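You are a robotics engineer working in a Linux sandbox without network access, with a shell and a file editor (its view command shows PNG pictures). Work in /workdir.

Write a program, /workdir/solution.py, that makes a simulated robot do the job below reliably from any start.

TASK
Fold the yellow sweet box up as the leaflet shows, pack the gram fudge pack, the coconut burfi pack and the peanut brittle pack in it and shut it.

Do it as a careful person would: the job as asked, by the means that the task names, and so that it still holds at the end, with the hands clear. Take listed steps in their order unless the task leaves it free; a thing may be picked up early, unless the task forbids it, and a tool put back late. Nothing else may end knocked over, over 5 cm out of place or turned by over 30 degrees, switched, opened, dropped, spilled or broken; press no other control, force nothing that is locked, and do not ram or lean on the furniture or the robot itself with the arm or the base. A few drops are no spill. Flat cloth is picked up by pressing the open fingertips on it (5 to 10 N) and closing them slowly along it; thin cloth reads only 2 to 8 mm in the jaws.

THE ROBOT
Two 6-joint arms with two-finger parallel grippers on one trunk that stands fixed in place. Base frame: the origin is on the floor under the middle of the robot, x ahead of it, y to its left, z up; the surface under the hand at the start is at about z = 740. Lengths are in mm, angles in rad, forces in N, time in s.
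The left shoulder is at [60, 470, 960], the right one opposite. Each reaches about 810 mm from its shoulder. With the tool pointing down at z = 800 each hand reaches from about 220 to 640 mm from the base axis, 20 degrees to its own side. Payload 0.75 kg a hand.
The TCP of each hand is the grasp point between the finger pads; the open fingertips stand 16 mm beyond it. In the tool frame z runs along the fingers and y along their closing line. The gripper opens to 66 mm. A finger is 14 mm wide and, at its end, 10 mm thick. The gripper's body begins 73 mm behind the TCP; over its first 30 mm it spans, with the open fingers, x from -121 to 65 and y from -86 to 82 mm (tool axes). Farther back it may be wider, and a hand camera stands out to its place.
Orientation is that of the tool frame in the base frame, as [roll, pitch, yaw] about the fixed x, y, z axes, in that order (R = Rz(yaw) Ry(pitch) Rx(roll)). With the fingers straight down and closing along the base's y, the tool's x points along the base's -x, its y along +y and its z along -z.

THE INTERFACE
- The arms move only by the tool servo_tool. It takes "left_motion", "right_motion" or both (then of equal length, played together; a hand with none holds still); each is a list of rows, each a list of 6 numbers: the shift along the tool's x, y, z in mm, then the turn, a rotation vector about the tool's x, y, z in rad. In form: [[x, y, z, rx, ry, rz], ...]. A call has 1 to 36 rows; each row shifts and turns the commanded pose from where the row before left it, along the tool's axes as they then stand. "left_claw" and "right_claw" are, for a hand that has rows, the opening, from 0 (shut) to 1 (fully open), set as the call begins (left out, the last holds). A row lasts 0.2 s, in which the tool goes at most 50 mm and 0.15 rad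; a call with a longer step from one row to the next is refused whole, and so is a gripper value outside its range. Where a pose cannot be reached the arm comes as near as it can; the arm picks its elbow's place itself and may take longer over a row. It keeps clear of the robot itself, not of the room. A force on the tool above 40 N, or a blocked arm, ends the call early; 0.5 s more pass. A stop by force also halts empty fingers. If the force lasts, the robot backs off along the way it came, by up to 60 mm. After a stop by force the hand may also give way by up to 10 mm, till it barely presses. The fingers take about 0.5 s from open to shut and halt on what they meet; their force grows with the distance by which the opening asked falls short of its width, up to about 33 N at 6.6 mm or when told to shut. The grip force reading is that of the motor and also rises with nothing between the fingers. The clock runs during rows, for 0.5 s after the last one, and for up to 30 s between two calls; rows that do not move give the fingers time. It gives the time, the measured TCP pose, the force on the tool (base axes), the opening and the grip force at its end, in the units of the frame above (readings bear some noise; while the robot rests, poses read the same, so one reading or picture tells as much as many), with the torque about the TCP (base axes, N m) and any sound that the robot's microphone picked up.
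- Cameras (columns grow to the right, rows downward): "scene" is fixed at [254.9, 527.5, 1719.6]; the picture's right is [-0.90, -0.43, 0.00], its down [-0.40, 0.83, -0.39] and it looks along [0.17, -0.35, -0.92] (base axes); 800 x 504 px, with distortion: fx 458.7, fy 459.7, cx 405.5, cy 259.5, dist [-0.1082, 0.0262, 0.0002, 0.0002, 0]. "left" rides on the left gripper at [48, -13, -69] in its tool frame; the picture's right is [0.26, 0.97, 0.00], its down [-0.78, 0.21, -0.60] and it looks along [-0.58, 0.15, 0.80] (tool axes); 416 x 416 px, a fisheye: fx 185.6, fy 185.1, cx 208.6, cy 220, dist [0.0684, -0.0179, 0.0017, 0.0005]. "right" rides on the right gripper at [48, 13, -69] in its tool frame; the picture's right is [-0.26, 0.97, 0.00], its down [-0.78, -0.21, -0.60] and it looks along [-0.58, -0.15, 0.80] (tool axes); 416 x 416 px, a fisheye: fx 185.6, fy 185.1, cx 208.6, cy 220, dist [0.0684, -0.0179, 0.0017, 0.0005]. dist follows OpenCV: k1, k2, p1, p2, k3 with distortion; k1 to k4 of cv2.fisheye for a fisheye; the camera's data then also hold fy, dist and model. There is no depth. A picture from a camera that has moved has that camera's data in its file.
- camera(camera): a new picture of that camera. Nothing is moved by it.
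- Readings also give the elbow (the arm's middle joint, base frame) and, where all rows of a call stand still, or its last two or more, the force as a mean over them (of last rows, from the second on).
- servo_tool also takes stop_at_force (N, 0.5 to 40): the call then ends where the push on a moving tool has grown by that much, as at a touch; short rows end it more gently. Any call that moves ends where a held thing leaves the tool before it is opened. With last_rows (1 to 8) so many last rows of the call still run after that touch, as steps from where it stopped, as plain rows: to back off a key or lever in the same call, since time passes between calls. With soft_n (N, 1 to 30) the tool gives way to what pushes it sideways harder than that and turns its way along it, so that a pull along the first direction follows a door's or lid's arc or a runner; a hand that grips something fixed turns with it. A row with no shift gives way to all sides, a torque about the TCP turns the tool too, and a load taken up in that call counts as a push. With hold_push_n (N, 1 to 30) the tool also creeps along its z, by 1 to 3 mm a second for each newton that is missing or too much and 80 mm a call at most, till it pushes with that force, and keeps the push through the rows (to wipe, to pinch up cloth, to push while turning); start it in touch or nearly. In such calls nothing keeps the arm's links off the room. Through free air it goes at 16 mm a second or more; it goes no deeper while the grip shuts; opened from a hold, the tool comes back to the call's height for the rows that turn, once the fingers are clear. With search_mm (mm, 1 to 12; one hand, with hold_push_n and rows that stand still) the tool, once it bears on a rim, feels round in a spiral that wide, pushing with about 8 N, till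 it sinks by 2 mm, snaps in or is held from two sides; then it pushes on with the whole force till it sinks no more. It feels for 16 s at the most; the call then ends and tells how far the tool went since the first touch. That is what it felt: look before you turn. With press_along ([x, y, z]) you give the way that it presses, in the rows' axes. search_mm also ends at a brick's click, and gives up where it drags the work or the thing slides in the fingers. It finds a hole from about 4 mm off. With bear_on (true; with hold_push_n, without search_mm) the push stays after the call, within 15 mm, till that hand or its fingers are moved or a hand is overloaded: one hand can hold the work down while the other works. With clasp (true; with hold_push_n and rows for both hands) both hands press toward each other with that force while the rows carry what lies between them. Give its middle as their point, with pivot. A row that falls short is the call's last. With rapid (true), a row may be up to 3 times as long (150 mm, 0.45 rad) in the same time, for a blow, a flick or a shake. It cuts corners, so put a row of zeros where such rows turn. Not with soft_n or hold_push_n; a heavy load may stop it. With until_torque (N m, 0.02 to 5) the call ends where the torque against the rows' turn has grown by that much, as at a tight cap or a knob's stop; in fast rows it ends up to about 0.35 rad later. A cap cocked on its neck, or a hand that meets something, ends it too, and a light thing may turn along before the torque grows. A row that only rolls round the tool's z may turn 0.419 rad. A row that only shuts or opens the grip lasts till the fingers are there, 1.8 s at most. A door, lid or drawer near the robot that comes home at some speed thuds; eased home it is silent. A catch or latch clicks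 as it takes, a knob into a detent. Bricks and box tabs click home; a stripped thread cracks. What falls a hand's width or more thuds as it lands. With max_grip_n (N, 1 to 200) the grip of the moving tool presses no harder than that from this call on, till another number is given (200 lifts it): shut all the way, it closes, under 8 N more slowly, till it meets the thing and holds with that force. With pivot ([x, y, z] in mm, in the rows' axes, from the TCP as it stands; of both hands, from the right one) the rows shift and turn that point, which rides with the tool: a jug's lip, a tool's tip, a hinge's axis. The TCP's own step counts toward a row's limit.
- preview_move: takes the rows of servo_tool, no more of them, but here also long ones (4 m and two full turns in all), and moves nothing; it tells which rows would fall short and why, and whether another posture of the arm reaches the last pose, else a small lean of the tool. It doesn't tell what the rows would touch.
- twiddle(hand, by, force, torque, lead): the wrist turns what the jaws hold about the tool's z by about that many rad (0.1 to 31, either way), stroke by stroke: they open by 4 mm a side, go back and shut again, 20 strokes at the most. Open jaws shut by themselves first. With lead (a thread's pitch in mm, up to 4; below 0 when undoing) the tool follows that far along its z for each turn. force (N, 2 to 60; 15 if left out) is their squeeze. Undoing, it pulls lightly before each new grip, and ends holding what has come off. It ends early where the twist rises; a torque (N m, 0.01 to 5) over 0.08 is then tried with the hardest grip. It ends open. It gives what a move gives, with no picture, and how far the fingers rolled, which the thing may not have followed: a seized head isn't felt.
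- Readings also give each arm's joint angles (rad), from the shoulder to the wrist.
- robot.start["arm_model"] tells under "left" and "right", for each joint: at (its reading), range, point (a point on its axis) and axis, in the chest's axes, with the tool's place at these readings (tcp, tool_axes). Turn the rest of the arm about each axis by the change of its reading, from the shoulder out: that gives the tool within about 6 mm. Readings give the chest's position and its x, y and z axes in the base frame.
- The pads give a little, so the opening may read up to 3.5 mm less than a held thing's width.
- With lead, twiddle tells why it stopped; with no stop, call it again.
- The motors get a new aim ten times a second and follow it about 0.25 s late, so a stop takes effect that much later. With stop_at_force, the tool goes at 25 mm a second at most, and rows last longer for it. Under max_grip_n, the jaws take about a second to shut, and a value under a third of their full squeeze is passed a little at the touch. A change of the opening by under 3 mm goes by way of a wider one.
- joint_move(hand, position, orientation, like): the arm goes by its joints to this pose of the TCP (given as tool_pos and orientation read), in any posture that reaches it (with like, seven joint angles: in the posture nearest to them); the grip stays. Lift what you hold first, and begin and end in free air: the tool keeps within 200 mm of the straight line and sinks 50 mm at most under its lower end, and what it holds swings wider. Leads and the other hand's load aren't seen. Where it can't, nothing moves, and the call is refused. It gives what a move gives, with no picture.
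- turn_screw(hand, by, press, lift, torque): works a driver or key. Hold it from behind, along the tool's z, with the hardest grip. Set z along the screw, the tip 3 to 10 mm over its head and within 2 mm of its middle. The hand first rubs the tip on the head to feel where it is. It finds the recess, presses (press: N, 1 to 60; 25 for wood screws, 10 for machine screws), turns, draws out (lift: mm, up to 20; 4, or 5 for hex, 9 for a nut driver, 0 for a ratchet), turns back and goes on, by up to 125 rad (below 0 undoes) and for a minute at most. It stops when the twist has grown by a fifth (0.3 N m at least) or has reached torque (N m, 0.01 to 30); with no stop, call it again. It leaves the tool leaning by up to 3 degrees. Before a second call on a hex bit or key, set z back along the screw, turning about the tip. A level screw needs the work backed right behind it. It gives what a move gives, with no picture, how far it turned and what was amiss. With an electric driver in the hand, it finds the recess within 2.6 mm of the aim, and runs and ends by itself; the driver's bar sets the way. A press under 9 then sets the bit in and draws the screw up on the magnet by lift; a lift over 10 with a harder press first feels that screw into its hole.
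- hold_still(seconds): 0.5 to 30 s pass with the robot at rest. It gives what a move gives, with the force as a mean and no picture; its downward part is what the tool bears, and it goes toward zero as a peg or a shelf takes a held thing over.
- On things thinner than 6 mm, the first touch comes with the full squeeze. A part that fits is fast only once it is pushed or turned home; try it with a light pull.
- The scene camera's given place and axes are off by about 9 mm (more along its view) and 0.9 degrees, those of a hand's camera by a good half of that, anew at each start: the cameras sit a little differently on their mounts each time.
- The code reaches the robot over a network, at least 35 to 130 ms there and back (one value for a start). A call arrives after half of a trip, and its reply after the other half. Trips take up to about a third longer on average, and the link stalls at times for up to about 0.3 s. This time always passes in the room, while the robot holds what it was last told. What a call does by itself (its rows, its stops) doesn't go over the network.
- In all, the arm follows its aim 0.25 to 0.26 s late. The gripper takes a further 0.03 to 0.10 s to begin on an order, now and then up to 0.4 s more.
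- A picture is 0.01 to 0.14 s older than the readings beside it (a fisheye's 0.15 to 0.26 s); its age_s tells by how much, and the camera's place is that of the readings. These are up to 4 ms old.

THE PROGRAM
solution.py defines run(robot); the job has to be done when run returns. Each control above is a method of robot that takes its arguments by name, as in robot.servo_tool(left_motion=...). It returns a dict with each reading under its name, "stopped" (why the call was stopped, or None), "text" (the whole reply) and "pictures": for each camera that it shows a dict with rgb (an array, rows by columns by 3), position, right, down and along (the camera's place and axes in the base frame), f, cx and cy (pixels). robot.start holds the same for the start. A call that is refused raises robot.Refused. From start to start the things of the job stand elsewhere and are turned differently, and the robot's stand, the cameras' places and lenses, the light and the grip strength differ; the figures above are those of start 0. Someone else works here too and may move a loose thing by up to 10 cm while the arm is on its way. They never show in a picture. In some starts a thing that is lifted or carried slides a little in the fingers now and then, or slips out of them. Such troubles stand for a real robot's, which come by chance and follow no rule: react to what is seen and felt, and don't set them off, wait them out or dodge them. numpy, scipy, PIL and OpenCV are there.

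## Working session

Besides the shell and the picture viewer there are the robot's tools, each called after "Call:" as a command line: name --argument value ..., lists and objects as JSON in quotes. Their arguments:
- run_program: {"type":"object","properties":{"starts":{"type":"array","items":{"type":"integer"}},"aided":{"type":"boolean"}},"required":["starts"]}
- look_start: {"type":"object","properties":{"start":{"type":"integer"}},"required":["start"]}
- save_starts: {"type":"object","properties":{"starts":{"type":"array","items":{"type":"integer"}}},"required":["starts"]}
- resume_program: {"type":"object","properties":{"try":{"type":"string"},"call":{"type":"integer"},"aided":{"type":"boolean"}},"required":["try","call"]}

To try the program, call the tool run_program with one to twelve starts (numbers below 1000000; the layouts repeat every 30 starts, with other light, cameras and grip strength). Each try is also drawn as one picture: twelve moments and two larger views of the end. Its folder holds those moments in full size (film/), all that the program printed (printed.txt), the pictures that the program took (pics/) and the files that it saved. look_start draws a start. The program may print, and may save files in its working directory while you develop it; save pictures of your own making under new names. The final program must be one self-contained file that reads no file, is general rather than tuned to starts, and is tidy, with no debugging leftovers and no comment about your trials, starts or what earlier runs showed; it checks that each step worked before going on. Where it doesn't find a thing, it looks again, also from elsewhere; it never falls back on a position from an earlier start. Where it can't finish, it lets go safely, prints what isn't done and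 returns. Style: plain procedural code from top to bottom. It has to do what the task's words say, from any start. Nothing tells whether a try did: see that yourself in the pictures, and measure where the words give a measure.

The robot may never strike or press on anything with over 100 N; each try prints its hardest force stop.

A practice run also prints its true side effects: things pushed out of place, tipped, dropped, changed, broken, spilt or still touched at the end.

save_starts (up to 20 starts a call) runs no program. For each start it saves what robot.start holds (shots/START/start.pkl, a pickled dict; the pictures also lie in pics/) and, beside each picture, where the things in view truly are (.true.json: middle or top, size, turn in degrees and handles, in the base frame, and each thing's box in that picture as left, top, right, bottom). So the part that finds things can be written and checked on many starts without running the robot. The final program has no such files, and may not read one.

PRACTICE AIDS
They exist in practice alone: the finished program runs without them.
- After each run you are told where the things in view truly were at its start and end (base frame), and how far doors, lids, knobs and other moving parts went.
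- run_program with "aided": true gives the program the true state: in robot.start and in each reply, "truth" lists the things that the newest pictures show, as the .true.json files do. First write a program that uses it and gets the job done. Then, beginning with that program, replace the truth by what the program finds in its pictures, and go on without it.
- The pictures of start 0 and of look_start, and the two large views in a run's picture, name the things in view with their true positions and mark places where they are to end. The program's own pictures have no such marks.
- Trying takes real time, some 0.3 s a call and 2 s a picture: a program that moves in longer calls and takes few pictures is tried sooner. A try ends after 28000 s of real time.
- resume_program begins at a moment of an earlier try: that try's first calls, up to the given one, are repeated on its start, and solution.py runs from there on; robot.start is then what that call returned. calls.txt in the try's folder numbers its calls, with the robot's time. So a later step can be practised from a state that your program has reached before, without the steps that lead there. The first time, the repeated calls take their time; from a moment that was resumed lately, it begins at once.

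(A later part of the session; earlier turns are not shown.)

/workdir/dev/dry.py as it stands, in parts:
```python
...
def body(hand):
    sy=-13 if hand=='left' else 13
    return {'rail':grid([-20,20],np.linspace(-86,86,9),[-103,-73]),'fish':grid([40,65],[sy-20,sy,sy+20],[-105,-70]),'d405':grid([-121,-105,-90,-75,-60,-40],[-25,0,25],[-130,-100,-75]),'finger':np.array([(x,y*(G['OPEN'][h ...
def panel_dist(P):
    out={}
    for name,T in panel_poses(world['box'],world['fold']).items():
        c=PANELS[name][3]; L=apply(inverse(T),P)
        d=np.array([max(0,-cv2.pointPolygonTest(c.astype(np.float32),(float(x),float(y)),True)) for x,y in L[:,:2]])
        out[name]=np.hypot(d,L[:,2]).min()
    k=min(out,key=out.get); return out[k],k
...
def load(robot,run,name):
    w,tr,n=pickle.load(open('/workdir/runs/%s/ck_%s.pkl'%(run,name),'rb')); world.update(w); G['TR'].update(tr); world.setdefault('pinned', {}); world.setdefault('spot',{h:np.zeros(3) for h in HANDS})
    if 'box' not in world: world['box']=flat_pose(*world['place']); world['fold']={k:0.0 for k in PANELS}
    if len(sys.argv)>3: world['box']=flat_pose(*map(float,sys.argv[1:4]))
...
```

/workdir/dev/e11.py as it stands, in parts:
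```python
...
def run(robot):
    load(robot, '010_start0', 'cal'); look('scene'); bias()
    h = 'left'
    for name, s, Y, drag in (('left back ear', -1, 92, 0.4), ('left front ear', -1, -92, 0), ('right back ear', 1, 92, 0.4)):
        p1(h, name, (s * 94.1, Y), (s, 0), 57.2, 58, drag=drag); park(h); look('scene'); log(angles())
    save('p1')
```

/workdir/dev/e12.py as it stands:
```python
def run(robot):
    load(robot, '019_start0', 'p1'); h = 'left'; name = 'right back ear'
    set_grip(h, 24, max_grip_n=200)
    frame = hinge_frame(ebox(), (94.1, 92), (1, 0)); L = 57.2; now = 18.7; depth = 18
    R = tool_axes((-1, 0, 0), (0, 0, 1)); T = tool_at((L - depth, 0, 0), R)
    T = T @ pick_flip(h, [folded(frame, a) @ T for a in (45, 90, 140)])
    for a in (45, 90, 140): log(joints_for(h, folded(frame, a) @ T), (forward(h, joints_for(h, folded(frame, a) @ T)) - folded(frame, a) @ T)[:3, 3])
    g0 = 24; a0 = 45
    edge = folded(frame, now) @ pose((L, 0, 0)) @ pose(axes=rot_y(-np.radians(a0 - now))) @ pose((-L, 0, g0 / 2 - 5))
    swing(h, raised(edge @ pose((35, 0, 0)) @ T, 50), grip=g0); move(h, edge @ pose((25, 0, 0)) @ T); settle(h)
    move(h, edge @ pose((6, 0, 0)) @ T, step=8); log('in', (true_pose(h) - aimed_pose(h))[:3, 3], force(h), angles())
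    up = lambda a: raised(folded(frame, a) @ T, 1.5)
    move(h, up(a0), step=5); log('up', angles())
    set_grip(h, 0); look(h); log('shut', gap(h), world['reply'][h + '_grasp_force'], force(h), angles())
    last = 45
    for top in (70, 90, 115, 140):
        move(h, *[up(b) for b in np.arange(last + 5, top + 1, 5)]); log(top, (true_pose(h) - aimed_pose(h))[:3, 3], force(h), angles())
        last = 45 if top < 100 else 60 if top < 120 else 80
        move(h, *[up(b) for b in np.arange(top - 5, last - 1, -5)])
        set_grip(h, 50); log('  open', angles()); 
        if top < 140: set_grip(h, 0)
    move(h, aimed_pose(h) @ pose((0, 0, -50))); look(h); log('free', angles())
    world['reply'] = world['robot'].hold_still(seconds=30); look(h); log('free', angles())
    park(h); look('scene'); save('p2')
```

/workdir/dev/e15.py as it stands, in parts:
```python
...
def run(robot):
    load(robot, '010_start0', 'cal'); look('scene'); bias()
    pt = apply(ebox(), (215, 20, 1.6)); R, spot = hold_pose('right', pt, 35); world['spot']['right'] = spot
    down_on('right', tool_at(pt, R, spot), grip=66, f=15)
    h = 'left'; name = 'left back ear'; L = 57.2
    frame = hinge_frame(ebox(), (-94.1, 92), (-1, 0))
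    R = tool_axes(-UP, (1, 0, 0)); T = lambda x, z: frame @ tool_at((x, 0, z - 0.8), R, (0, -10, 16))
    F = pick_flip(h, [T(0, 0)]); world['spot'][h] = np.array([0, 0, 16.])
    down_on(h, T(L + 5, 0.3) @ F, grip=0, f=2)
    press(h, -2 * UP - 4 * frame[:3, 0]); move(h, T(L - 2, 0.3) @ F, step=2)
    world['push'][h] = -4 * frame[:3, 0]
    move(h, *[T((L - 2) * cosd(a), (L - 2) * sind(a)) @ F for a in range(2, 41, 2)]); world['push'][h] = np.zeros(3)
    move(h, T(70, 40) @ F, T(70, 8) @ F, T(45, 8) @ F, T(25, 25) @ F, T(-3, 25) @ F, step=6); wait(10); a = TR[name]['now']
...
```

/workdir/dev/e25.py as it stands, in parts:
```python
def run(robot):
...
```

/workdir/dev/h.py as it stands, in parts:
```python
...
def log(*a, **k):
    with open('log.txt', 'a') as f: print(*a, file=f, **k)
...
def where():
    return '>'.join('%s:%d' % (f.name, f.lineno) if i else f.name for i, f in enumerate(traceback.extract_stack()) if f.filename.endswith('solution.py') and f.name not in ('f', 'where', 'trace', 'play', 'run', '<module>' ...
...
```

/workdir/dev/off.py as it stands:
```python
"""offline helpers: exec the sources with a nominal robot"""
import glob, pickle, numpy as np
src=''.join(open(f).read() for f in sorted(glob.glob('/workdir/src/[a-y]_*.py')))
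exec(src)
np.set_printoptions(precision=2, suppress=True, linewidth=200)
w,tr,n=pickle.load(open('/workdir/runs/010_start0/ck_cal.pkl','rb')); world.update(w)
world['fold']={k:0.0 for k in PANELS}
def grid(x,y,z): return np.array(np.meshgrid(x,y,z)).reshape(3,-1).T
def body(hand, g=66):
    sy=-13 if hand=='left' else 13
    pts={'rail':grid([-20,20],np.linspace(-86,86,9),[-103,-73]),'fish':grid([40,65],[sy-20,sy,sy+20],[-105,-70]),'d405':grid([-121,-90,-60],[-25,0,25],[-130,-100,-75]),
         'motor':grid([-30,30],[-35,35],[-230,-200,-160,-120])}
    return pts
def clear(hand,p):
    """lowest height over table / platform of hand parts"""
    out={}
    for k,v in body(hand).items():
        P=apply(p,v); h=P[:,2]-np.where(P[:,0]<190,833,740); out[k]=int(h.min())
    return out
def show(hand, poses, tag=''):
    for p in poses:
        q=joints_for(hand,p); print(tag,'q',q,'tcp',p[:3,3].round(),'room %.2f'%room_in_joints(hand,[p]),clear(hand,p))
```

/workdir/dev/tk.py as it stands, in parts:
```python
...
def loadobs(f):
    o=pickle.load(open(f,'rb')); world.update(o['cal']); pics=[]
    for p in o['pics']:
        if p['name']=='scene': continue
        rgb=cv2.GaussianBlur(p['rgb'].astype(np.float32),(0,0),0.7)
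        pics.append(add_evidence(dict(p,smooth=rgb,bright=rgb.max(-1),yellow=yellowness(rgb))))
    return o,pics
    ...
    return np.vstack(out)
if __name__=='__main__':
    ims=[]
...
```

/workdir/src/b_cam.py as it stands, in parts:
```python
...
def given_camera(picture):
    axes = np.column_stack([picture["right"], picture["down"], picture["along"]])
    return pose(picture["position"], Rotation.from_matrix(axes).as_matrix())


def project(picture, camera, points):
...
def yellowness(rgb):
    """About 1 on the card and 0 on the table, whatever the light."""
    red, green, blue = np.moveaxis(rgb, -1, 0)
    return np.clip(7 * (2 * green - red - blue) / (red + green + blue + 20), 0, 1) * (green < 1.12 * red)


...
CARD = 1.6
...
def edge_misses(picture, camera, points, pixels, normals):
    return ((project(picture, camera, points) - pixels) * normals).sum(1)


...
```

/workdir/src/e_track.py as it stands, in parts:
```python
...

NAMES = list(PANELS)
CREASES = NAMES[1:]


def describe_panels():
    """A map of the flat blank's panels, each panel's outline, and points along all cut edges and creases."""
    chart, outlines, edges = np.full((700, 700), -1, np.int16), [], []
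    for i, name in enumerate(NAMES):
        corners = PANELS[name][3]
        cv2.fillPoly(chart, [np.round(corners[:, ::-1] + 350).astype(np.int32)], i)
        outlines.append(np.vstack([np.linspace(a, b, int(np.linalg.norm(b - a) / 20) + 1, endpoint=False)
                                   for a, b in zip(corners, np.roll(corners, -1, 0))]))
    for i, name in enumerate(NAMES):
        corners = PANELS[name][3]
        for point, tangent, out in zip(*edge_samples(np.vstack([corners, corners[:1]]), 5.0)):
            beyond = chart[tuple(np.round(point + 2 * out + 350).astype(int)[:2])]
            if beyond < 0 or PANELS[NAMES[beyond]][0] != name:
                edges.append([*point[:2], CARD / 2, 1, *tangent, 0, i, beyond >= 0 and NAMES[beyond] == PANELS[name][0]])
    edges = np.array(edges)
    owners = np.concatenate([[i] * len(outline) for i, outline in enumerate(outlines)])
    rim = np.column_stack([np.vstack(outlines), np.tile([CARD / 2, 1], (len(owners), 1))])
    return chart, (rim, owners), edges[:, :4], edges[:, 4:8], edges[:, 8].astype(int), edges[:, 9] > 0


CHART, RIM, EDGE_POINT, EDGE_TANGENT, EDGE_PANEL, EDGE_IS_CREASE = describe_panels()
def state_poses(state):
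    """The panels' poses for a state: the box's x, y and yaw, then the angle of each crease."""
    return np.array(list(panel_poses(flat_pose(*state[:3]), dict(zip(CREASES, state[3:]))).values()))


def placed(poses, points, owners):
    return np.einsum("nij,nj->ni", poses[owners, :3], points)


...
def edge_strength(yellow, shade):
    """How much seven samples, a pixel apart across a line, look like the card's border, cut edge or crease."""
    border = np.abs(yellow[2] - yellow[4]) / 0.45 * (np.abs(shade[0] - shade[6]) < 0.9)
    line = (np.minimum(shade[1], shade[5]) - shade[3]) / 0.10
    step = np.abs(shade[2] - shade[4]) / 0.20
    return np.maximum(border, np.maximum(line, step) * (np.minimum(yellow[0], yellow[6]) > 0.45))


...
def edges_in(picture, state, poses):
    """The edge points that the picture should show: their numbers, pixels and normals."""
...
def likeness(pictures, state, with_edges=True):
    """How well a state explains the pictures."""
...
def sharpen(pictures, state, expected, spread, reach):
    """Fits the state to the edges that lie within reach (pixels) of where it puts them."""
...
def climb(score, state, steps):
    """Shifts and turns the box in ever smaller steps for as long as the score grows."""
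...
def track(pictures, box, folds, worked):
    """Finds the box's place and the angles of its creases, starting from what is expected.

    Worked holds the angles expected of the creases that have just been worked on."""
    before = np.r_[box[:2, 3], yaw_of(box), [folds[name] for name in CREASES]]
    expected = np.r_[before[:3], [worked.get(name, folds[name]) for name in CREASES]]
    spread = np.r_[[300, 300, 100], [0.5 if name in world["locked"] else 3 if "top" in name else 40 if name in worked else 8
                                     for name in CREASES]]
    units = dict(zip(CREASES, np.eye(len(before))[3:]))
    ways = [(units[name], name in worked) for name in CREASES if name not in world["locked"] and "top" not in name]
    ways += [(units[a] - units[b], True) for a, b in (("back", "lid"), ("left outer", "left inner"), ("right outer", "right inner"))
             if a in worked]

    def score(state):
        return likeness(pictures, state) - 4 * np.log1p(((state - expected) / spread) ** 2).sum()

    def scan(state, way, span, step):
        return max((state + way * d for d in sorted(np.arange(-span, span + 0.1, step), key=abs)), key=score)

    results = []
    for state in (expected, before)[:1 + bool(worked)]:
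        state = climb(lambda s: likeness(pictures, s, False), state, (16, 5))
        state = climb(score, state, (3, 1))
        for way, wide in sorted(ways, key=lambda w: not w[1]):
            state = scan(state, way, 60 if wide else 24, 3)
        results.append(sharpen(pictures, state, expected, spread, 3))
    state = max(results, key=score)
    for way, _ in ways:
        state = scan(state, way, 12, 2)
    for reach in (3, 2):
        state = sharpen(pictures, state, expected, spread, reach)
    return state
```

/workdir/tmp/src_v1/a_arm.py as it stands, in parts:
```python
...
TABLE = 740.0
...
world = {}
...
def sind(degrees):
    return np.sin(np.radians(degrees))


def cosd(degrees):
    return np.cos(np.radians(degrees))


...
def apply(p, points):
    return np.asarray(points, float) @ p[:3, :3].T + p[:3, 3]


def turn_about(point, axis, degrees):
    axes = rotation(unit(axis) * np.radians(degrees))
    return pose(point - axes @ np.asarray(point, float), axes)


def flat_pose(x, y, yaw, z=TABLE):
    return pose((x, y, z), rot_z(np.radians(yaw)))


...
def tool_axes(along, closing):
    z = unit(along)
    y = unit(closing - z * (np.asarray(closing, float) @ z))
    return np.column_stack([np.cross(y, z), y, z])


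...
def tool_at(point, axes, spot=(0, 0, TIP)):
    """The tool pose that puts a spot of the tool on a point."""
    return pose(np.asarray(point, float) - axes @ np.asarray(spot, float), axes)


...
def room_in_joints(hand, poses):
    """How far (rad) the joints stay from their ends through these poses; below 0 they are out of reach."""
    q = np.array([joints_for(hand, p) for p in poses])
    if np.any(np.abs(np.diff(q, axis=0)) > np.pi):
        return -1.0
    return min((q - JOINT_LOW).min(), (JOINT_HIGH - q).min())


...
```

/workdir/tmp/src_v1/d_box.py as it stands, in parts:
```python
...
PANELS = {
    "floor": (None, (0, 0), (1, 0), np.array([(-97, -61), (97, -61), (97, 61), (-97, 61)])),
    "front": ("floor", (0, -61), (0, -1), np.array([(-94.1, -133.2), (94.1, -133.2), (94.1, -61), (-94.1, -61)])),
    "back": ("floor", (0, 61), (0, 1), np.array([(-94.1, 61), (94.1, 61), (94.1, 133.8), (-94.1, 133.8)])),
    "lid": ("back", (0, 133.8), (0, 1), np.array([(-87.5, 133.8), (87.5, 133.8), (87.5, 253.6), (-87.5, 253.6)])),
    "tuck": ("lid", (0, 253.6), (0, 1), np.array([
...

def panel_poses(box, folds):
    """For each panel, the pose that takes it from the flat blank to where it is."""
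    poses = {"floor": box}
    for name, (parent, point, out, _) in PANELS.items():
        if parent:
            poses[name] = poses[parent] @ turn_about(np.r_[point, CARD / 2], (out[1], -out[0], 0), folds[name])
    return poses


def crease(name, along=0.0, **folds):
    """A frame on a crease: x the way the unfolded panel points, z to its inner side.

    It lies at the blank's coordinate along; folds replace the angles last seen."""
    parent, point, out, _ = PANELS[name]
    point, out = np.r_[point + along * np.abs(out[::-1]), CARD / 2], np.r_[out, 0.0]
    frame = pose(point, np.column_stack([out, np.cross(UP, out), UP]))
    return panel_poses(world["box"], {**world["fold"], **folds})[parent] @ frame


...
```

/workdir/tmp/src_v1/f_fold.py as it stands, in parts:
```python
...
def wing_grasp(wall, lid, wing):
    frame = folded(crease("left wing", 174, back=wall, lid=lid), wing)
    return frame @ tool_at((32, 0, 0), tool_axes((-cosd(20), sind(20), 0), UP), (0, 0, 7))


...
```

View /workdir/tmp/a.png

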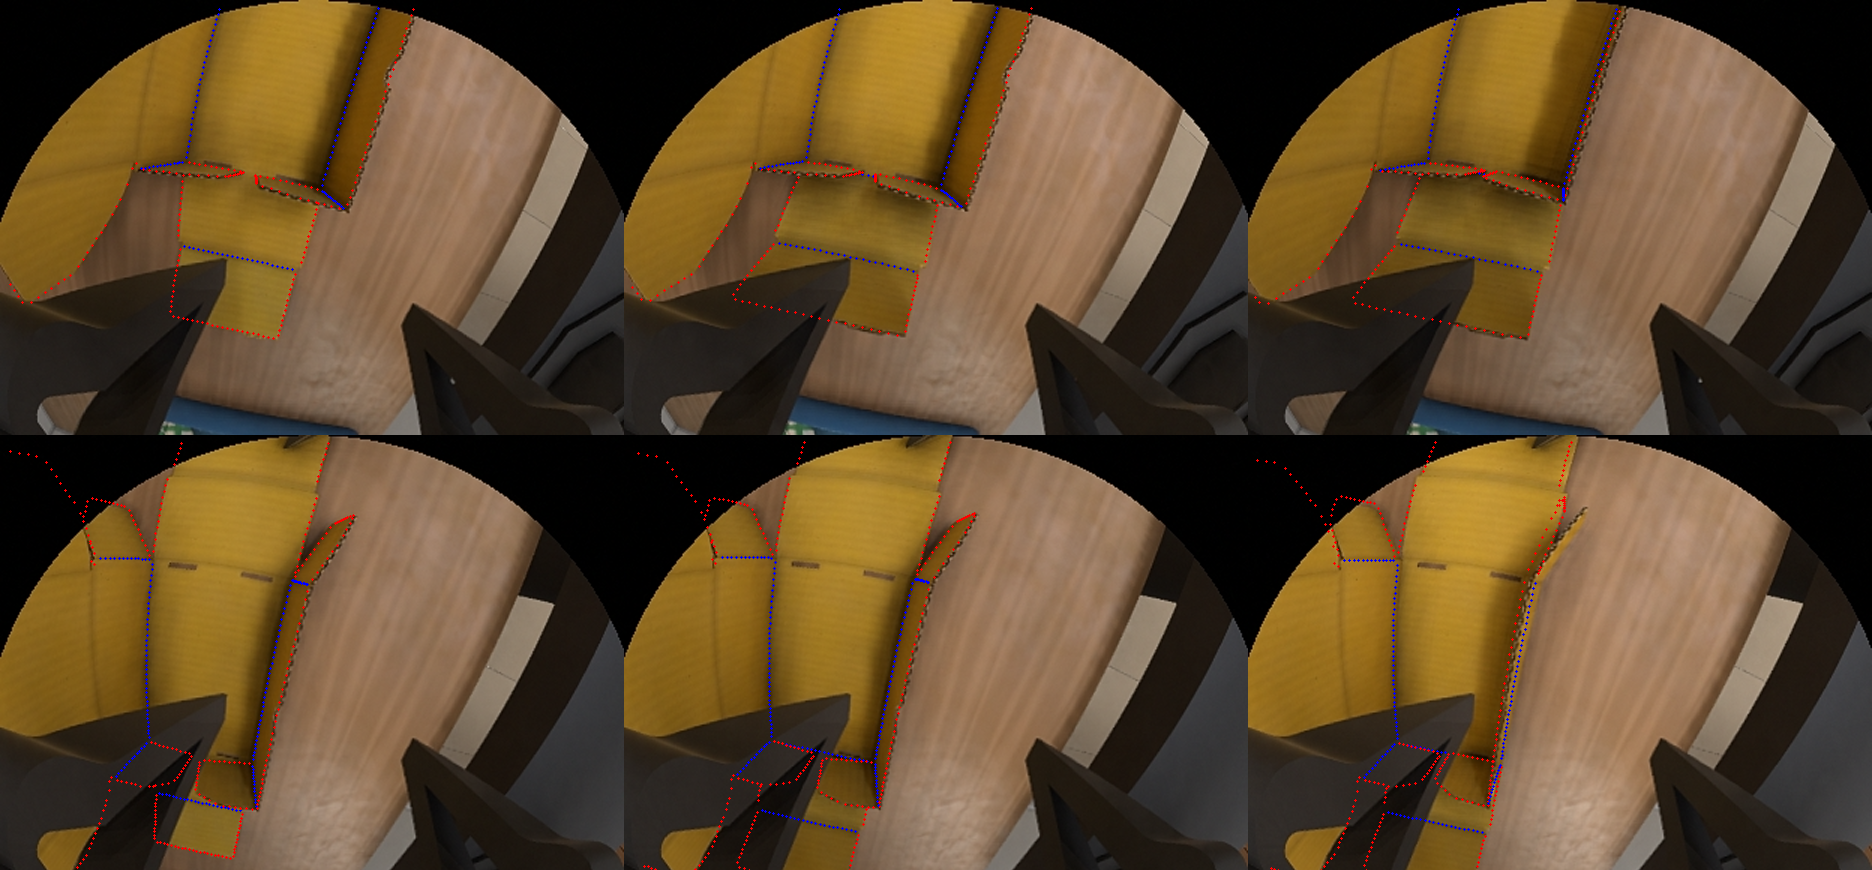

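```bash
cd /workdir && cat > tmp/slot.py <<'E'
import sys; sys.argv=['x']
exec(open('dev/tk.py').read().replace("__name__=='__main__'","0"))
o,pics=loadobs('runs/041_start0/obs_04.pkl')
s=track(pics,o['box'],o['fold'],{}) if not world.update(locked=[]) else 0
B=flat_pose(*s[:3]); ims=[]
for p,x0 in ((pics[0],-92),(pics[1],92)):
    g=np.stack(np.meshgrid(x0+np.arange(-20,20,.1),np.arange(-70,70,.1),[CARD],indexing='ij'),-1)[:,:,0]
    px=project(p,p['camera'],apply(B,g)).astype(np.float32); im=cv2.remap(p['rgb'],px[...,0],px[...,1],cv2.INTER_CUBIC)[...,::-1].copy()
    for k in range(0,1400,100): cv2.line(im,(k,0),(k,30),(0,0,255))
    for k in range(0,400,50): cv2.line(im,(0,k),(40,k),(0,0,255))
    ims.append(im)
cv2.imwrite('tmp/a.png',np.vstack(ims))
import cProfile,pstats
cProfile.run("track(pics,o['box'],o['fold'],{})",'tmp/prof'); pstats.Stats('tmp/prof').sort_stats('cumtime').print_stats(16)
E
python3 tmp/slot.py | cut -c1-130 | tail -22
```

```text
   Ordered by: cumulative time
   List reduced from 237 to 16 due to restriction <16>

   ncalls  tottime  percall  cumtime  percall filename:lineno(function)
        1    0.000    0.000    3.487    3.487 {built-in method builtins.exec}
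        1    0.000    0.000    3.487    3.487 <string>:1(<module>)
        1    0.000    0.000    3.487    3.487 <string>:825(track)
       82    0.002    0.000    2.590    0.032 {built-in method builtins.max}
      453    0.078    0.000    2.586    0.006 <string>:776(likeness)
      440    0.008    0.000    2.555    0.006 <string>:838(score)
       28    0.000    0.000    2.451    0.088 <string>:841(scan)
      720    0.020    0.000    1.526    0.002 <string>:711(state_poses)
      720    0.085    0.000    1.470    0.002 <string>:659(panel_poses)
    11520    0.159    0.000    1.002    0.000 <string>:82(turn_about)
      886    0.119    0.000    0.953    0.001 <string>:756(edges_in)
        3    0.022    0.007    0.887    0.296 <string>:791(sharpen)
```

View /workdir/tmp/a.png

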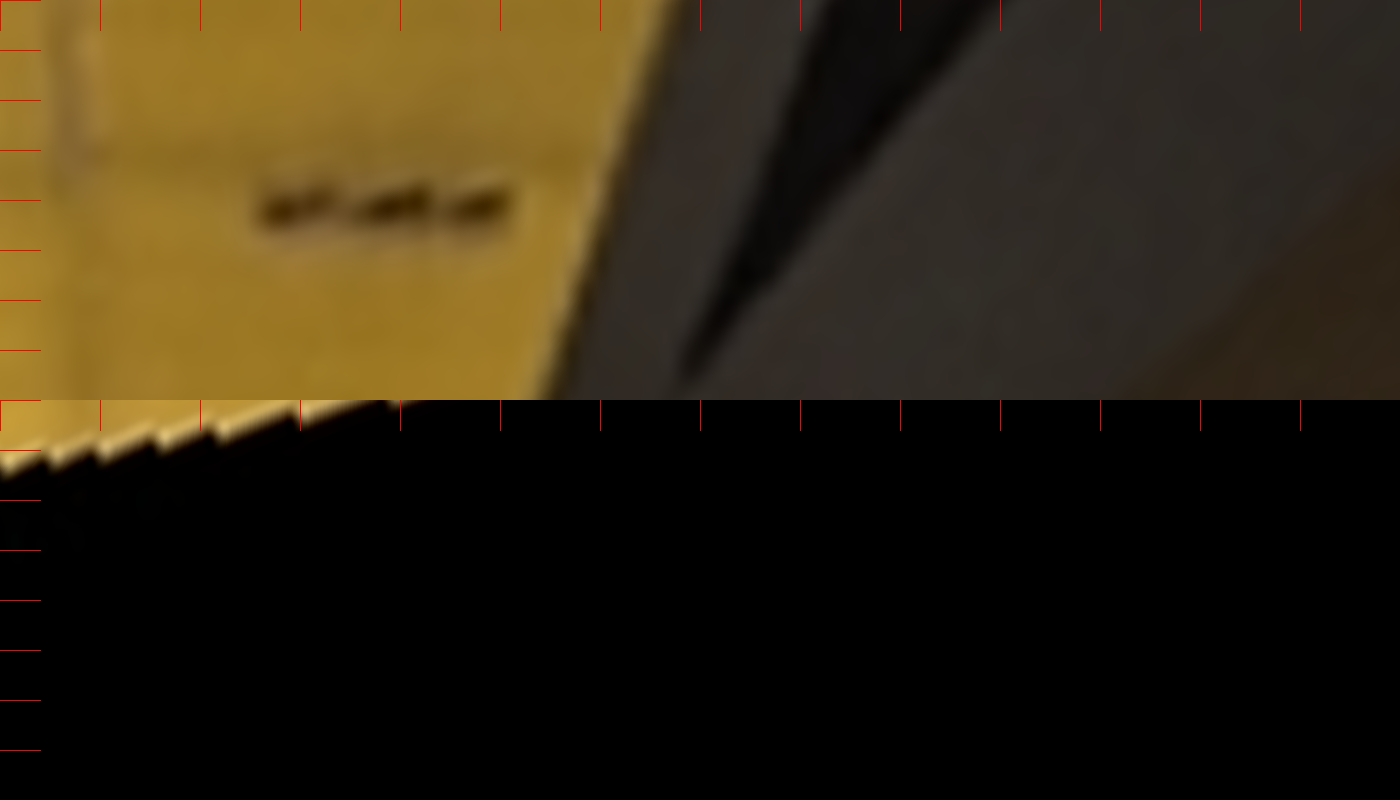

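```bash
cd /workdir && python3 - <<'E'
s=open('src/d_box.py').read()
a=s.index('def panel_poses'); b=s.index('def crease(')
s=s[:a]+'''NAMES = list(PANELS)
CREASES = NAMES[1:]
PARENTS = [NAMES.index(PANELS[name][0]) for name in CREASES]
QUARTER_TURNS = np.array([[turn_about(np.r_[point, CARD / 2], (out[1], -out[0], 0), a) for a in (90, -90)]
                          for _, point, out, _ in map(PANELS.get, CREASES)])


def panel_poses(box, angles):
    """For each panel, the pose that takes it from the flat blank to where it is."""
    angles, (plus, minus) = np.reshape(angles, (-1, 1, 1)), np.moveaxis(QUARTER_TURNS, 1, 0)
    turns = cosd(angles) * np.eye(4) + sind(angles) * (plus - minus) / 2 + (1 - cosd(angles)) * (plus + minus) / 2
    poses = [box]
    for parent, turn in zip(PARENTS, turns):
        poses.append(poses[parent] @ turn)
    return np.array(poses)


'''+s[b:]
s=s.replace('''    return panel_poses(world["box"], {**world["fold"], **folds})[parent] @ frame''','''    return panel_poses(world["box"], [folds.get(n, world["fold"][n]) for n in CREASES])[NAMES.index(parent)] @ frame''')
open('src/d_box.py','w').write(s)
s=open('src/e_track.py').read()
s=s.replace('''NAMES = list(PANELS)
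CREASES = NAMES[1:]


''','')
s=s.replace('''np.array(list(panel_poses(flat_pose(*state[:3]), dict(zip(CREASES, state[3:]))).values()))''','panel_poses(flat_pose(*state[:3]), state[3:])')
s=s.replace('''    edges = np.array(edges)
''','''    slots = [[x, s * y, CARD / 2, 1, 0, 1, 0, 0, 0, 0] for x in (-90.5, 90.5) for s in (-1, 1) for y in range(21, 43, 4)]
    edges = np.array(edges + slots)
''')
s=s.replace('''    border = np.abs(yellow[2] - yellow[4]) / 0.45 * (np.abs(shade[0] - shade[6]) < 0.9)
    line = (np.minimum(shade[1], shade[5]) - shade[3]) / 0.10
''','''    border = np.abs(yellow[2] - yellow[4]) / 0.45 * (np.abs(yellow[0] - yellow[6]) > 0.4)
    line = np.maximum((np.minimum(shade[1], shade[5]) - shade[3]) / 0.1, (np.minimum(yellow[1], yellow[5]) - yellow[3]) / 0.25)
''')
a=s.index('    def score(state):')
s=s[:a]+'''    def score(state):
        sunk = max(0, TABLE - 3 - placed(state_poses(state), *RIM)[:, 2].min())
        return likeness(pictures, state) - 4 * np.log1p(((state - expected) / spread) ** 2).sum() - 5 * sunk

    def scan(state, way, span, step):
        return max((state + way * d for d in sorted(np.arange(-span, span + 0.1, step), key=abs)), key=score)

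    starts = [climb(lambda s: likeness(pictures, s, False), s, (16, 5)) for s in (expected, before)[:1 + bool(worked)]]
    results = []
    for state in [expected] + [climb(score, s, (3, 1)) for s in starts]:
        for way, wide in sorted(ways, key=lambda w: not w[1]):
            state = scan(state, way, 60 if wide else 24, 3)
        results.append(sharpen(pictures, state, expected, spread, 3))
    state = max(results, key=score)
    for way, _ in ways:
        state = scan(state, way, 12, 2)
    for reach in (3, 2):
        state = sharpen(pictures, state, expected, spread, reach)
    return state
'''
open('src/e_track.py','w').write(s)
s=open('dev/dry.py').read()
s=s.replace("panel_poses(world['box'],world['fold']).items()","zip(NAMES,panel_poses(world['box'],[world['fold'][n] for n in CREASES]))")
open('dev/dry.py','w').write(s)
E
export OMP_NUM_THREADS=1 OPENBLAS_NUM_THREADS=1; (python3 dev/tk.py 'runs/04[1236]_start0/obs_*.pkl' > tmp/t1.txt &  python3 dev/tk.py 'runs/05[2569]_start0/obs_*.pkl' > tmp/t2.txt; wait); cat tmp/t1.txt tmp/t2.txt
```

```text
041 01 6s d -0.3 1.5 -0.1 rfe=10/-0
041 02 5s d 0.1 0.5 0.1 rbe=12/0
041 03 7s d 0.4 0.8 -0.0 rbe=8/0
041 04 7s d -0.3 0.5 -0.3 b=108/91 lid=-30/-0 lbe=5/-36? lw=-20/-8
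041 05 4s d 0.2 0.0 -0.0 t=-14/0
041 06 5s d -0.7 -0.2 0.1 
041 07 5s d -0.2 0.7 0.1 
041 08 6s d -0.8 0.5 -0.7 rfe=10/1
041 09 7s d -0.7 0.3 -0.7 lid=2/-3 lw=-12/-8 ro=3/-0
041 10 6s d -1.2 -0.9 0.0 lfe=-2/4 ro=4/-0
042 01 5s d -0.6 0.1 -0.2 lid=-5/-1 lbe=-32/-36?
042 02 7s d -1.1 0.2 -0.5 f=16/13 lid=-5/-1 lbe=-32/-36? ro=3/-0 rfe=9/1
042 03 8s d -0.1 0.4 -0.4 lid=-5/-1 lbe=-32/-36?
042 04 7s d 0.6 -0.2 -0.3 lid=-5/-1
042 05 7s d 0.2 -0.3 -0.1 b=91/135? t=-14/-1 lbe=95/-83 rw=-3/0
042 06 7s d 0.4 0.2 -0.7 b=94/135? lid=-2/1 lw=-4/4 rbe=-33/-37
042 07 9s d -0.0 -0.2 -0.7 b=93/135? lw=-3/4
042 08 8s d 9.1 0.6 -0.9 f=76/82 b=93/87? lid=-13/1 lt=90/28 li=10/74 lfe=93/88 lw=14/1 rfe=6/-14 rbe=-26/-37
043 01 5s d -1.0 0.1 -0.4 lid=-5/-1 lbe=-32/-36?
043 02 7s d -0.2 -0.3 -0.3 lid=-5/-1 lw=-6/-9 ro=3/-0
043 03 7s d 0.6 -0.6 -0.4 
043 04 8s d 0.6 -0.8 -0.7 lid=-5/-1
043 05 8s d 0.6 -0.8 -0.6 lid=-4/-1
043 06 4s d -0.1 -1.1 -0.8 lw=-5/-9 ro=4/-0
043 07 8s d -0.8 -0.8 -0.8 lt=13/32 li=94/75 rfe=-3/-19
046 01 5s d -0.8 -0.5 -0.6 lid=-5/-1
046 02 8s d -1.0 -1.0 -0.5 lo=47/51 lt=54/35 li=22/37
046 03 8s d -0.8 -1.1 0.2 lt=29/44 li=79/64 lbe=91/88
052 01 6s d -0.9 -1.2 -0.6 lid=-4/-1 lw=-6/-9
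052 02 8s d -0.3 -1.2 0.0 lt=91/81 li=107/98 lbe=94/90 ro=3/-0
055 01 4s d -0.6 -0.9 -0.1 
055 02 4s d 0.3 1.1 -0.3 
055 03 4s d -2.7 4.0 -1.1 b=76/87 lt=82/96 li=98/85 ro=10/-0 rw=-5/0
055 04 5s d -0.5 1.9 -0.5 b=83/87 ro=4/-0 rw=-4/0
055 05 6s d 0.1 1.0 -0.3 lid=-5/-1 ro=3/-0? rw=-5/0
055 06 6s d 0.2 0.4 0.1 
055 07 7s d 0.2 1.2 -0.3 
055 08 7s d -0.8 -0.6 -0.1 ro=51/81? rt=35/41 ri=41/34
056 01 8s d -0.2 1.7 -0.2 ro=52/81? ri=43/40 rbe=95/89
056 02 8s d 0.0 0.3 -0.1 lid=2/-1 rt=90/80 ri=89/100 rbe=95/90?
056 03 3s d -0.3 0.6 0.3 lw=-13/-9?
056 04 3s d -0.2 0.7 -0.8 
059 01 7s d -0.8 -1.5 -0.2 
059 02 6s d -1.0 -0.8 -0.8 lt=83/94 li=97/85
059 03 6s d -0.5 -0.6 -0.9 lid=2/-4
059 04 4s d 0.6 1.0 -0.5 
059 05 4s d -0.3 2.2 -0.4 lo=87/90 lw=76/92 ro=8/0 rbe=-40/-37 rw=-8/0
059 06 5s d 0.6 1.4 -0.2 b=87/90 ro=5/-0 ri=-3/0?
059 07 6s d 0.4 1.4 -0.8 lw=116/92 ro=5/-0? rw=-4/0
059 08 7s d 0.9 1.0 0.1 ri=21/26?
059 09 7s d -0.0 0.9 -0.0 rt=5/-1? ri=31/39?
059 10 7s d -0.2 0.6 -0.1 rt=38/-1? ri=-4/39? rw=-4/0
059 11 7s d 0.3 0.3 -0.1 rt=12/1? ri=23/39? rw=-5/0
059 12 6s d 0.5 0.8 0.2 ro=5/-0? rt=80/1? ri=102/39? rw=-3/0
059 13 6s d 0.8 -1.5 -0.5 ro=4/-0 ri=33/39?
059 14 4s d -0.3 -1.5 -0.2 
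059 15 3s d 0.0 -1.0 -0.5 
059 16 6s d -0.3 -0.6 -0.1 rw=84/76
059 17 4s d -0.5 -0.5 -0.3 
059 18 6s d -1.3 -1.2 -0.8 t=55/44
059 19 6s d -1.5 1.4 -0.3 f=91/85 t=98/90 rfe=134/125
```

```bash
cd /workdir && cat > tmp/views.py <<'E'
import sys; sys.argv=['x']
exec(open('dev/tk.py').read().replace("__name__=='__main__'","0"))
import itertools
o,pics=loadobs('runs/043_start0/obs_04.pkl'); P=pics[0]; hidden=P['hidden']|pics[1]['hidden']&(np.indices((416,416))[0]>170); hidden[330:]=True
def st(**k):
    f={n:0.0 for n in CREASES}; f.update({a.replace('_',' '):v for a,v in k.items()}); return f
walls=dict(back=87,front=88,left_wing=-8,right_back_ear=-36,right_front_ear=-18)
side=dict(walls,left_outer=90,left_top=90,left_inner=90,left_front_ear=90,left_back_ear=90)
both=dict(side,right_outer=90,right_top=90,right_inner=90,right_front_ear=90,right_back_ear=90,left_wing=90,right_wing=90)
cases={'wall':((345,320,-87),st(back=87,left_wing=-8,left_back_ear=-36,right_back_ear=-36),['back','lid','left wing']),
'front':((445,320,-87),st(**dict(walls,front=12,right_front_ear=0),left_back_ear=-36),['front','back']),
'ears':((455,320,-90),st(**walls,left_back_ear=90,left_front_ear=90,left_inner=30),['front','back','left back ear','left front ear','left inner']),
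'top':((455,320,-90),st(**walls,left_back_ear=90,left_front_ear=90,left_outer=51,left_top=35,left_inner=37),['front','left outer','left inner']),
'wing':((455,320,-90),st(**dict(side,left_wing=90)),['front','lid','left wing','left inner']),
'ears2':((360,215,65),st(**dict(side,left_wing=90,right_back_ear=90,right_front_ear=90,right_inner=30)),['front','right back ear','right front ear','right inner']),
'tuck':((400,340,-65),st(**both,tuck=45),['lid','tuck','left wing','right wing'])}
def vp(box,x,y,z,tx,ty):
    s=1 if box[0,1]>0 else -1
    return box@tool_at((s*x,y,z),tool_axes((s*np.tan(np.radians(tx)),np.tan(np.radians(ty)),-1),(0,-s,0)))
def info(case,v):
    pl,f,keys=cases[case]; box=flat_pose(*pl); state=np.r_[pl,[f[n] for n in CREASES]]; T=vp(box,*v)
    if room_in_joints('left',[T])<0.08: return None
    pic=dict(P,camera=T@world['mount']['left']); poses=state_poses(state)
    B=np.vstack([apply(T,b) for b in body('left').values()]+[apply(T,[(0,y,16) for y in (-43,43)])])
    if np.linalg.norm(B[:,None]-placed(poses,EDGE_POINT,EDGE_PANEL),axis=2).min()<45: return None
    c,px,n=edges_in(pic,state,poses); ok=~hidden[px[:,1].astype(int),px[:,0].astype(int)]; c,px,n=c[ok],px[ok],n[ok]
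    idx=[0,1,2]+[3+CREASES.index(k) for k in CREASES if k in keys or k in('back','lid','front')]
    J=np.array([edge_misses(pic,pic['camera'],placed(state_poses(state+np.eye(19)[i]*.1),EDGE_POINT[c],EDGE_PANEL[c]),px,n)/.1 for i in idx]).T*np.where(EDGE_IS_CREASE[c],.4,1)[:,None]
    return J.T@J/25, [0,1,2]+[i for i,j in enumerate(idx) if j>2 and CREASES[j-3] in keys]
V=list(itertools.product((-200,-150,-110,-60,-15,30),(-140,-100,-60,-10,40),(170,210,260),(0,20,35),(0,20)))
I={c:{v:info(c,v) for v in V} for c in cases}
def sd(c,vs):
    H=sum(I[c][v][0] for v in vs); return np.sqrt(np.diag(np.linalg.inv(H+np.eye(len(H))/400)))[I[c][vs[0]][1]]
def best(cs,n=4,fixed=None):
    ok=[v for v in V if all(I[c][v] for c in cs)]
    prs=itertools.combinations(ok,2) if fixed is None else [(fixed,v) for v in ok]
    r=sorted(((sum((sd(c,p)**2).sum() for c in cs),p) for p in prs))[:n]
    for s,p in r: print(round(s,1),p)
    for c in cs: print('  ',c,sd(c,r[0][1]).round(1),cases[c][2])
for c in cases:
    try: print('now',c,sd(c,[(-110,-60,170,0,0),(-15,-100,170,0,0)]).round(1))
    except Exception as e: print('now',c,'-')
best([c for c in cases if c!='tuck']); best(['tuck']); best(list(cases))
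E
time python3 tmp/views.py
```

```text
now wall [0.6 0.8 0.2 2.3 5.5 4.8]
now front [0.5 0.8 0.2 3.5 2. ]
now ears [0.7 0.8 0.2 0.7 2.1 5.6 2.  1.8]
now top [0.7 0.6 0.3 0.7 2.7 4.3]
now wing -
now ears2 [0.9 0.6 0.3 0.8 3.5 1.6 1.6]
now tuck -
64.0 ((-200, 40, 170, 35, 0), (-110, -10, 210, 20, 20))
65.0 ((-200, 40, 170, 35, 0), (-60, -100, 170, 0, 20))
66.0 ((-200, 40, 170, 35, 0), (-110, -100, 170, 0, 20))
67.2 ((-200, 40, 170, 35, 0), (-60, -60, 210, 0, 20))
   wall [0.5 0.6 0.2 1.1 1.7 1.5] ['back', 'lid', 'left wing']
   front [0.5 0.6 0.2 2.1 1. ] ['front', 'back']
   ears [0.6 0.6 0.2 0.8 1.  2.8 1.7 1.7] ['front', 'back', 'left back ear', 'left front ear', 'left inner']
   top [0.6 0.6 0.2 0.8 1.  2.2] ['front', 'left outer', 'left inner']
   wing [0.9 0.6 0.3 0.9 2.3 1.3 1.1] ['front', 'lid', 'left wing', 'left inner']
   ears2 [0.7 0.6 0.2 0.8 3.3 1.7 1.7] ['front', 'right back ear', 'right front ear', 'right inner']
12.4 ((-150, 40, 170, 35, 0), (30, -60, 210, 0, 20))
12.9 ((-150, 40, 170, 35, 0), (-15, -60, 210, 0, 20))
13.0 ((-150, 40, 170, 35, 20), (30, -60, 210, 0, 20))
13.2 ((-150, 40, 170, 35, 0), (-15, -60, 210, 20, 20))
   tuck [0.7 0.6 0.3 2.4 1.7 1.3 1.1] ['lid', 'tuck', 'left wing', 'right wing']
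89.5 ((-200, 40, 170, 35, 0), (-60, -60, 210, 20, 20))
91.4 ((-200, 40, 170, 35, 0), (-15, -60, 260, 0, 20))
91.7 ((-200, 40, 170, 35, 0), (-60, -60, 260, 20, 20))
91.8 ((-200, 40, 170, 35, 0), (30, -60, 210, 0, 20))
   wall [0.5 0.6 0.2 1.2 1.9 1.5] ['back', 'lid', 'left wing']
   front [0.5 0.6 0.2 2.2 1.1] ['front', 'back']
   ears [0.6 0.7 0.2 0.7 1.1 2.7 1.9 1.9] ['front', 'back', 'left back ear', 'left front ear', 'left inner']
   top [0.5 0.6 0.2 0.8 0.9 2.1] ['front', 'left outer', 'left inner']
   wing [0.7 0.7 0.2 0.8 2.5 1.5 1.6] ['front', 'lid', 'left wing', 'left inner']
   ears2 [0.7 0.6 0.2 0.8 3.2 1.9 1.9] ['front', 'right back ear', 'right front ear', 'right inner']
   tuck [0.8 0.7 0.3 2.8 2.  1.6 2.1] ['lid', 'tuck', 'left wing', 'right wing']
real	1m4.481s
user	1m4.364s
sys	0m0.424s
```

```bash
cd /workdir && python3 - <<'E'
import json
t=json.load(open('shots/0/pics/000_scene.true.json'))
for k,v in t.items():
    if isinstance(v,list):
        for x in v:
            if isinstance(x,dict) and 'box ' not in x['name'][:4]: print(str(x)[:230])
E
python3 - <<'E'
import pickle,json,os
os.chdir('/workdir')
exec(open('dev/off.py').read())
rows=[]
for s in (0,2,4,13,18,21,27,16):
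    st=pickle.load(open(f'shots/{s}/start.pkl','rb')); ims=[]
    th={}
    for c in ('scene','left','right'):
        for v in json.load(open(f'shots/{s}/pics/000_{c}.true.json')).values():
            if isinstance(v,list): th.update({x['name']:x for x in v})
    c0=th['coconut burfi pack']['centre']
    for c in ('scene','right','left'):
        p=st['pictures'][c]; g=np.stack(np.meshgrid(c0[0]+np.arange(-150,150,1.4),c0[1]+np.arange(-150,150,1.4),[762],indexing='ij'),-1)[:,:,0]
        px=project(p,given_camera(p),g).astype(np.float32); ims.append(cv2.remap(p['rgb'],px[...,0],px[...,1],cv2.INTER_CUBIC)[...,::-1])
    rows.append(np.vstack(ims))
cv2.imwrite('tmp/a.png',np.hstack(rows))
E
```

```text
{'name': 'yellow sweet box', 'centre': [347.0, 310.0, 741.0], 'size': [194.0, 122.0, 2.0], 'yaw': -107.0, 'tilt': 0, 'foot_top_z': [740.0, 742.0], 'box': [354, 286, 444, 378]}
{'name': 'gram fudge pack', 'centre': [419.0, -28.0, 753.0], 'size': [95.0, 42.0, 18.0], 'yaw': -109.0, 'tilt': 0, 'foot_top_z': [744.0, 762.0], 'box': [419, 167, 458, 205]}
{'name': 'yellow sweet box inside', 'top': [351.0, 309.0, 742.0], 'size': [152.0, 96.0], 'yaw': -107.0}
{'name': 'coconut burfi pack', 'centre': [489.0, -54.0, 753.0], 'size': [95.0, 42.0, 18.0], 'yaw': -114.0, 'tilt': 0, 'foot_top_z': [744.0, 762.0], 'box': [396, 149, 436, 184]}
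{'name': 'peanut brittle pack', 'centre': [559.0, -81.0, 753.0], 'size': [95.0, 42.0, 18.0], 'yaw': -110.0, 'tilt': 0, 'foot_top_z': [744.0, 762.0], 'box': [376, 131, 415, 166]}
{'name': 'yellow sweet box back wall', 'centre': [440.0, 282.0, 741.0], 'moves': 'turns', 'axis': [-0.29, -0.96, 0.0], 'pivot': [406.0, 293.0, 741.0], 'now': -0.0, 'shut_open': [90.0, 0.0], 'box': [331, 275, 390, 338]}
{'name': 'yellow sweet box front wall', 'centre': [254.0, 338.0, 741.0], 'moves': 'turns', 'axis': [0.29, 0.96, 0.0], 'pivot': [288.0, 328.0, 741.0], 'now': 0.0, 'shut_open': [90.0, 0.0], 'box': [397, 325, 467, 401]}
{'name': 'yellow sweet box left outer wall', 'centre': [385.0, 438.0, 741.0], 'moves': 'turns', 'axis': [0.96, -0.29, 0.0], 'pivot': [375.0, 403.0, 741.0], 'now': -0.0, 'shut_open': [90.0, 0.0], 'box': [329, 339, 396, 406]}
{'name': 'yellow sweet box left back ear', 'centre': [474.0, 399.0, 741.0], 'handles': [[476.0, 421.0, 741.0]], 'moves': 'turns', 'axis': [0.96, -0.29, 0.0], 'pivot': [468.0, 372.0, 741.0], 'now': 0.0, 'shut_open': [90.0, 0.0], 'b
{'name': 'yellow sweet box left front ear', 'centre': [290.0, 454.0, 741.0], 'handles': [[300.0, 474.0, 741.0]], 'moves': 'turns', 'axis': [0.96, -0.29, 0.0], 'pivot': [280.0, 429.0, 741.0], 'now': -0.0, 'shut_open': [90.0, 0.0], 
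{'name': 'yellow sweet box left wall top', 'centre': [397.0, 476.0, 741.0], 'moves': 'turns', 'axis': [0.96, -0.29, 0.0], 'pivot': [396.0, 473.0, 741.0], 'now': 0.0, 'shut_open': [90.0, 0.0], 'box': [329, 366, 371, 406]}
{'name': 'yellow sweet box right outer wall', 'centre': [309.0, 182.0, 741.0], 'moves': 'turns', 'axis': [-0.96, 0.29, 0.0], 'pivot': [319.0, 217.0, 741.0], 'now': 0.0, 'shut_open': [90.0, 0.0], 'box': [467, 281, 477, 289]}
{'name': 'yellow sweet box right back ear', 'centre': [404.0, 166.0, 741.0], 'handles': [[394.0, 146.0, 741.0]], 'moves': 'turns', 'axis': [-0.96, 0.29, 0.0], 'pivot': [414.0, 192.0, 741.0], 'now': 0.0, 'shut_open': [90.0, 0.0]}
{'name': 'yellow sweet box right front ear', 'centre': [220.0, 221.0, 741.0], 'handles': [[217.0, 199.0, 741.0]], 'moves': 'turns', 'axis': [-0.96, 0.29, 0.0], 'pivot': [226.0, 248.0, 741.0], 'now': -0.0, 'shut_open': [90.0, 0.0]}
{'name': 'yellow sweet box left inner wall', 'centre': [408.0, 512.0, 741.0], 'handles': [[416.0, 539.0, 741.0]], 'moves': 'turns', 'axis': [0.96, -0.29, 0.0], 'pivot': [397.0, 478.0, 741.0], 'now': 0.0, 'shut_open': [90.0, 0.0], 
{'name': 'yellow sweet box lid', 'centre': [532.0, 255.0, 741.0], 'moves': 'turns', 'axis': [-0.29, -0.96, 0.0], 'pivot': [475.0, 272.0, 741.0], 'now': -0.0, 'shut_open': [90.0, 0.0], 'box': [296, 228, 365, 313]}
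```

View /workdir/tmp/a.png

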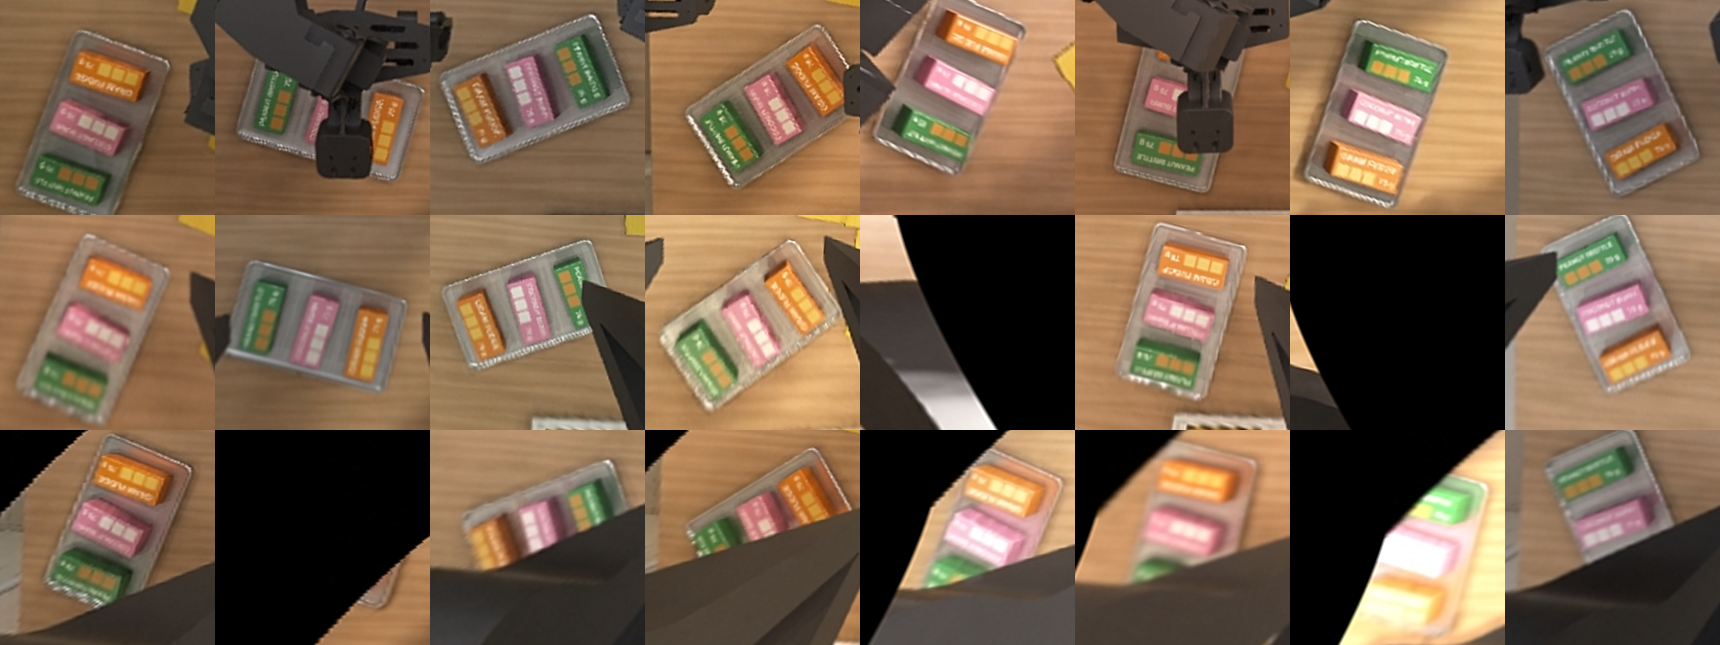

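```bash
cd /workdir && cat > tmp/pc.py <<'E'
import pickle,json,os
exec(open('dev/off.py').read())
def things(s):
    th={}
    for c in ('scene','left','right'):
        for v in json.load(open(f'shots/{s}/pics/000_{c}.true.json')).values():
            if isinstance(v,list): th.update({x['name']:x for x in v})
    return th
if __name__=='__main__':
  print([k for k in things(0) if 'sweet box' not in k], [k for k in things(7) if 'sweet box' not in k])
  canvas=np.zeros((800,800,3),np.uint8)
  for s in range(30):
    st=pickle.load(open(f'shots/{s}/start.pkl','rb')); th=things(s); c0=th['coconut burfi pack']['centre']
    for c in ('scene','right','left'):
        p=st['pictures'][c]; sm=cv2.GaussianBlur(p['rgb'].astype(np.float32),(0,0),.7)
        def tv(xs,ys):
            g=np.stack(np.meshgrid(xs,ys,[762],indexing='ij'),-1)[:,:,0]; px=project(p,given_camera(p),g).astype(np.float32); return cv2.remap(sm,px[...,0],px[...,1],cv2.INTER_LINEAR).reshape(-1,3)
        big=tv(np.arange(280,700,8),np.arange(-250,500,8)); L=np.log(big+10); uv=L[:,[0,2]]-L[:,[1]]
        wood=(big.max(1)>80)&(yellowness(big)<.3)&(big[:,0]>1.25*big[:,2])
        if wood.sum()<50: continue
        ref=np.median(uv[wood],0)
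        a=tv(c0[0]+np.arange(-130,130,4.),c0[1]+np.arange(-130,130,4.)); a=a[a.max(1)>80]; L=np.log(a+10); uv=L[:,[0,2]]-L[:,[1]]-ref
        k=np.clip((uv*300+400).astype(int),0,799); canvas[k[:,1],k[:,0]]=a[:,::-1]
  for t in range(100,800,150): cv2.line(canvas,(t,0),(t,799),(70,70,70)); cv2.line(canvas,(0,t),(799,t),(70,70,70))
  cv2.imwrite('tmp/a.png',canvas)
E
python3 tmp/pc.py
```

```text
['gram fudge pack', 'coconut burfi pack', 'peanut brittle pack'] ['gram fudge pack', 'coconut burfi pack', 'peanut brittle pack', 'small steel tray']
```

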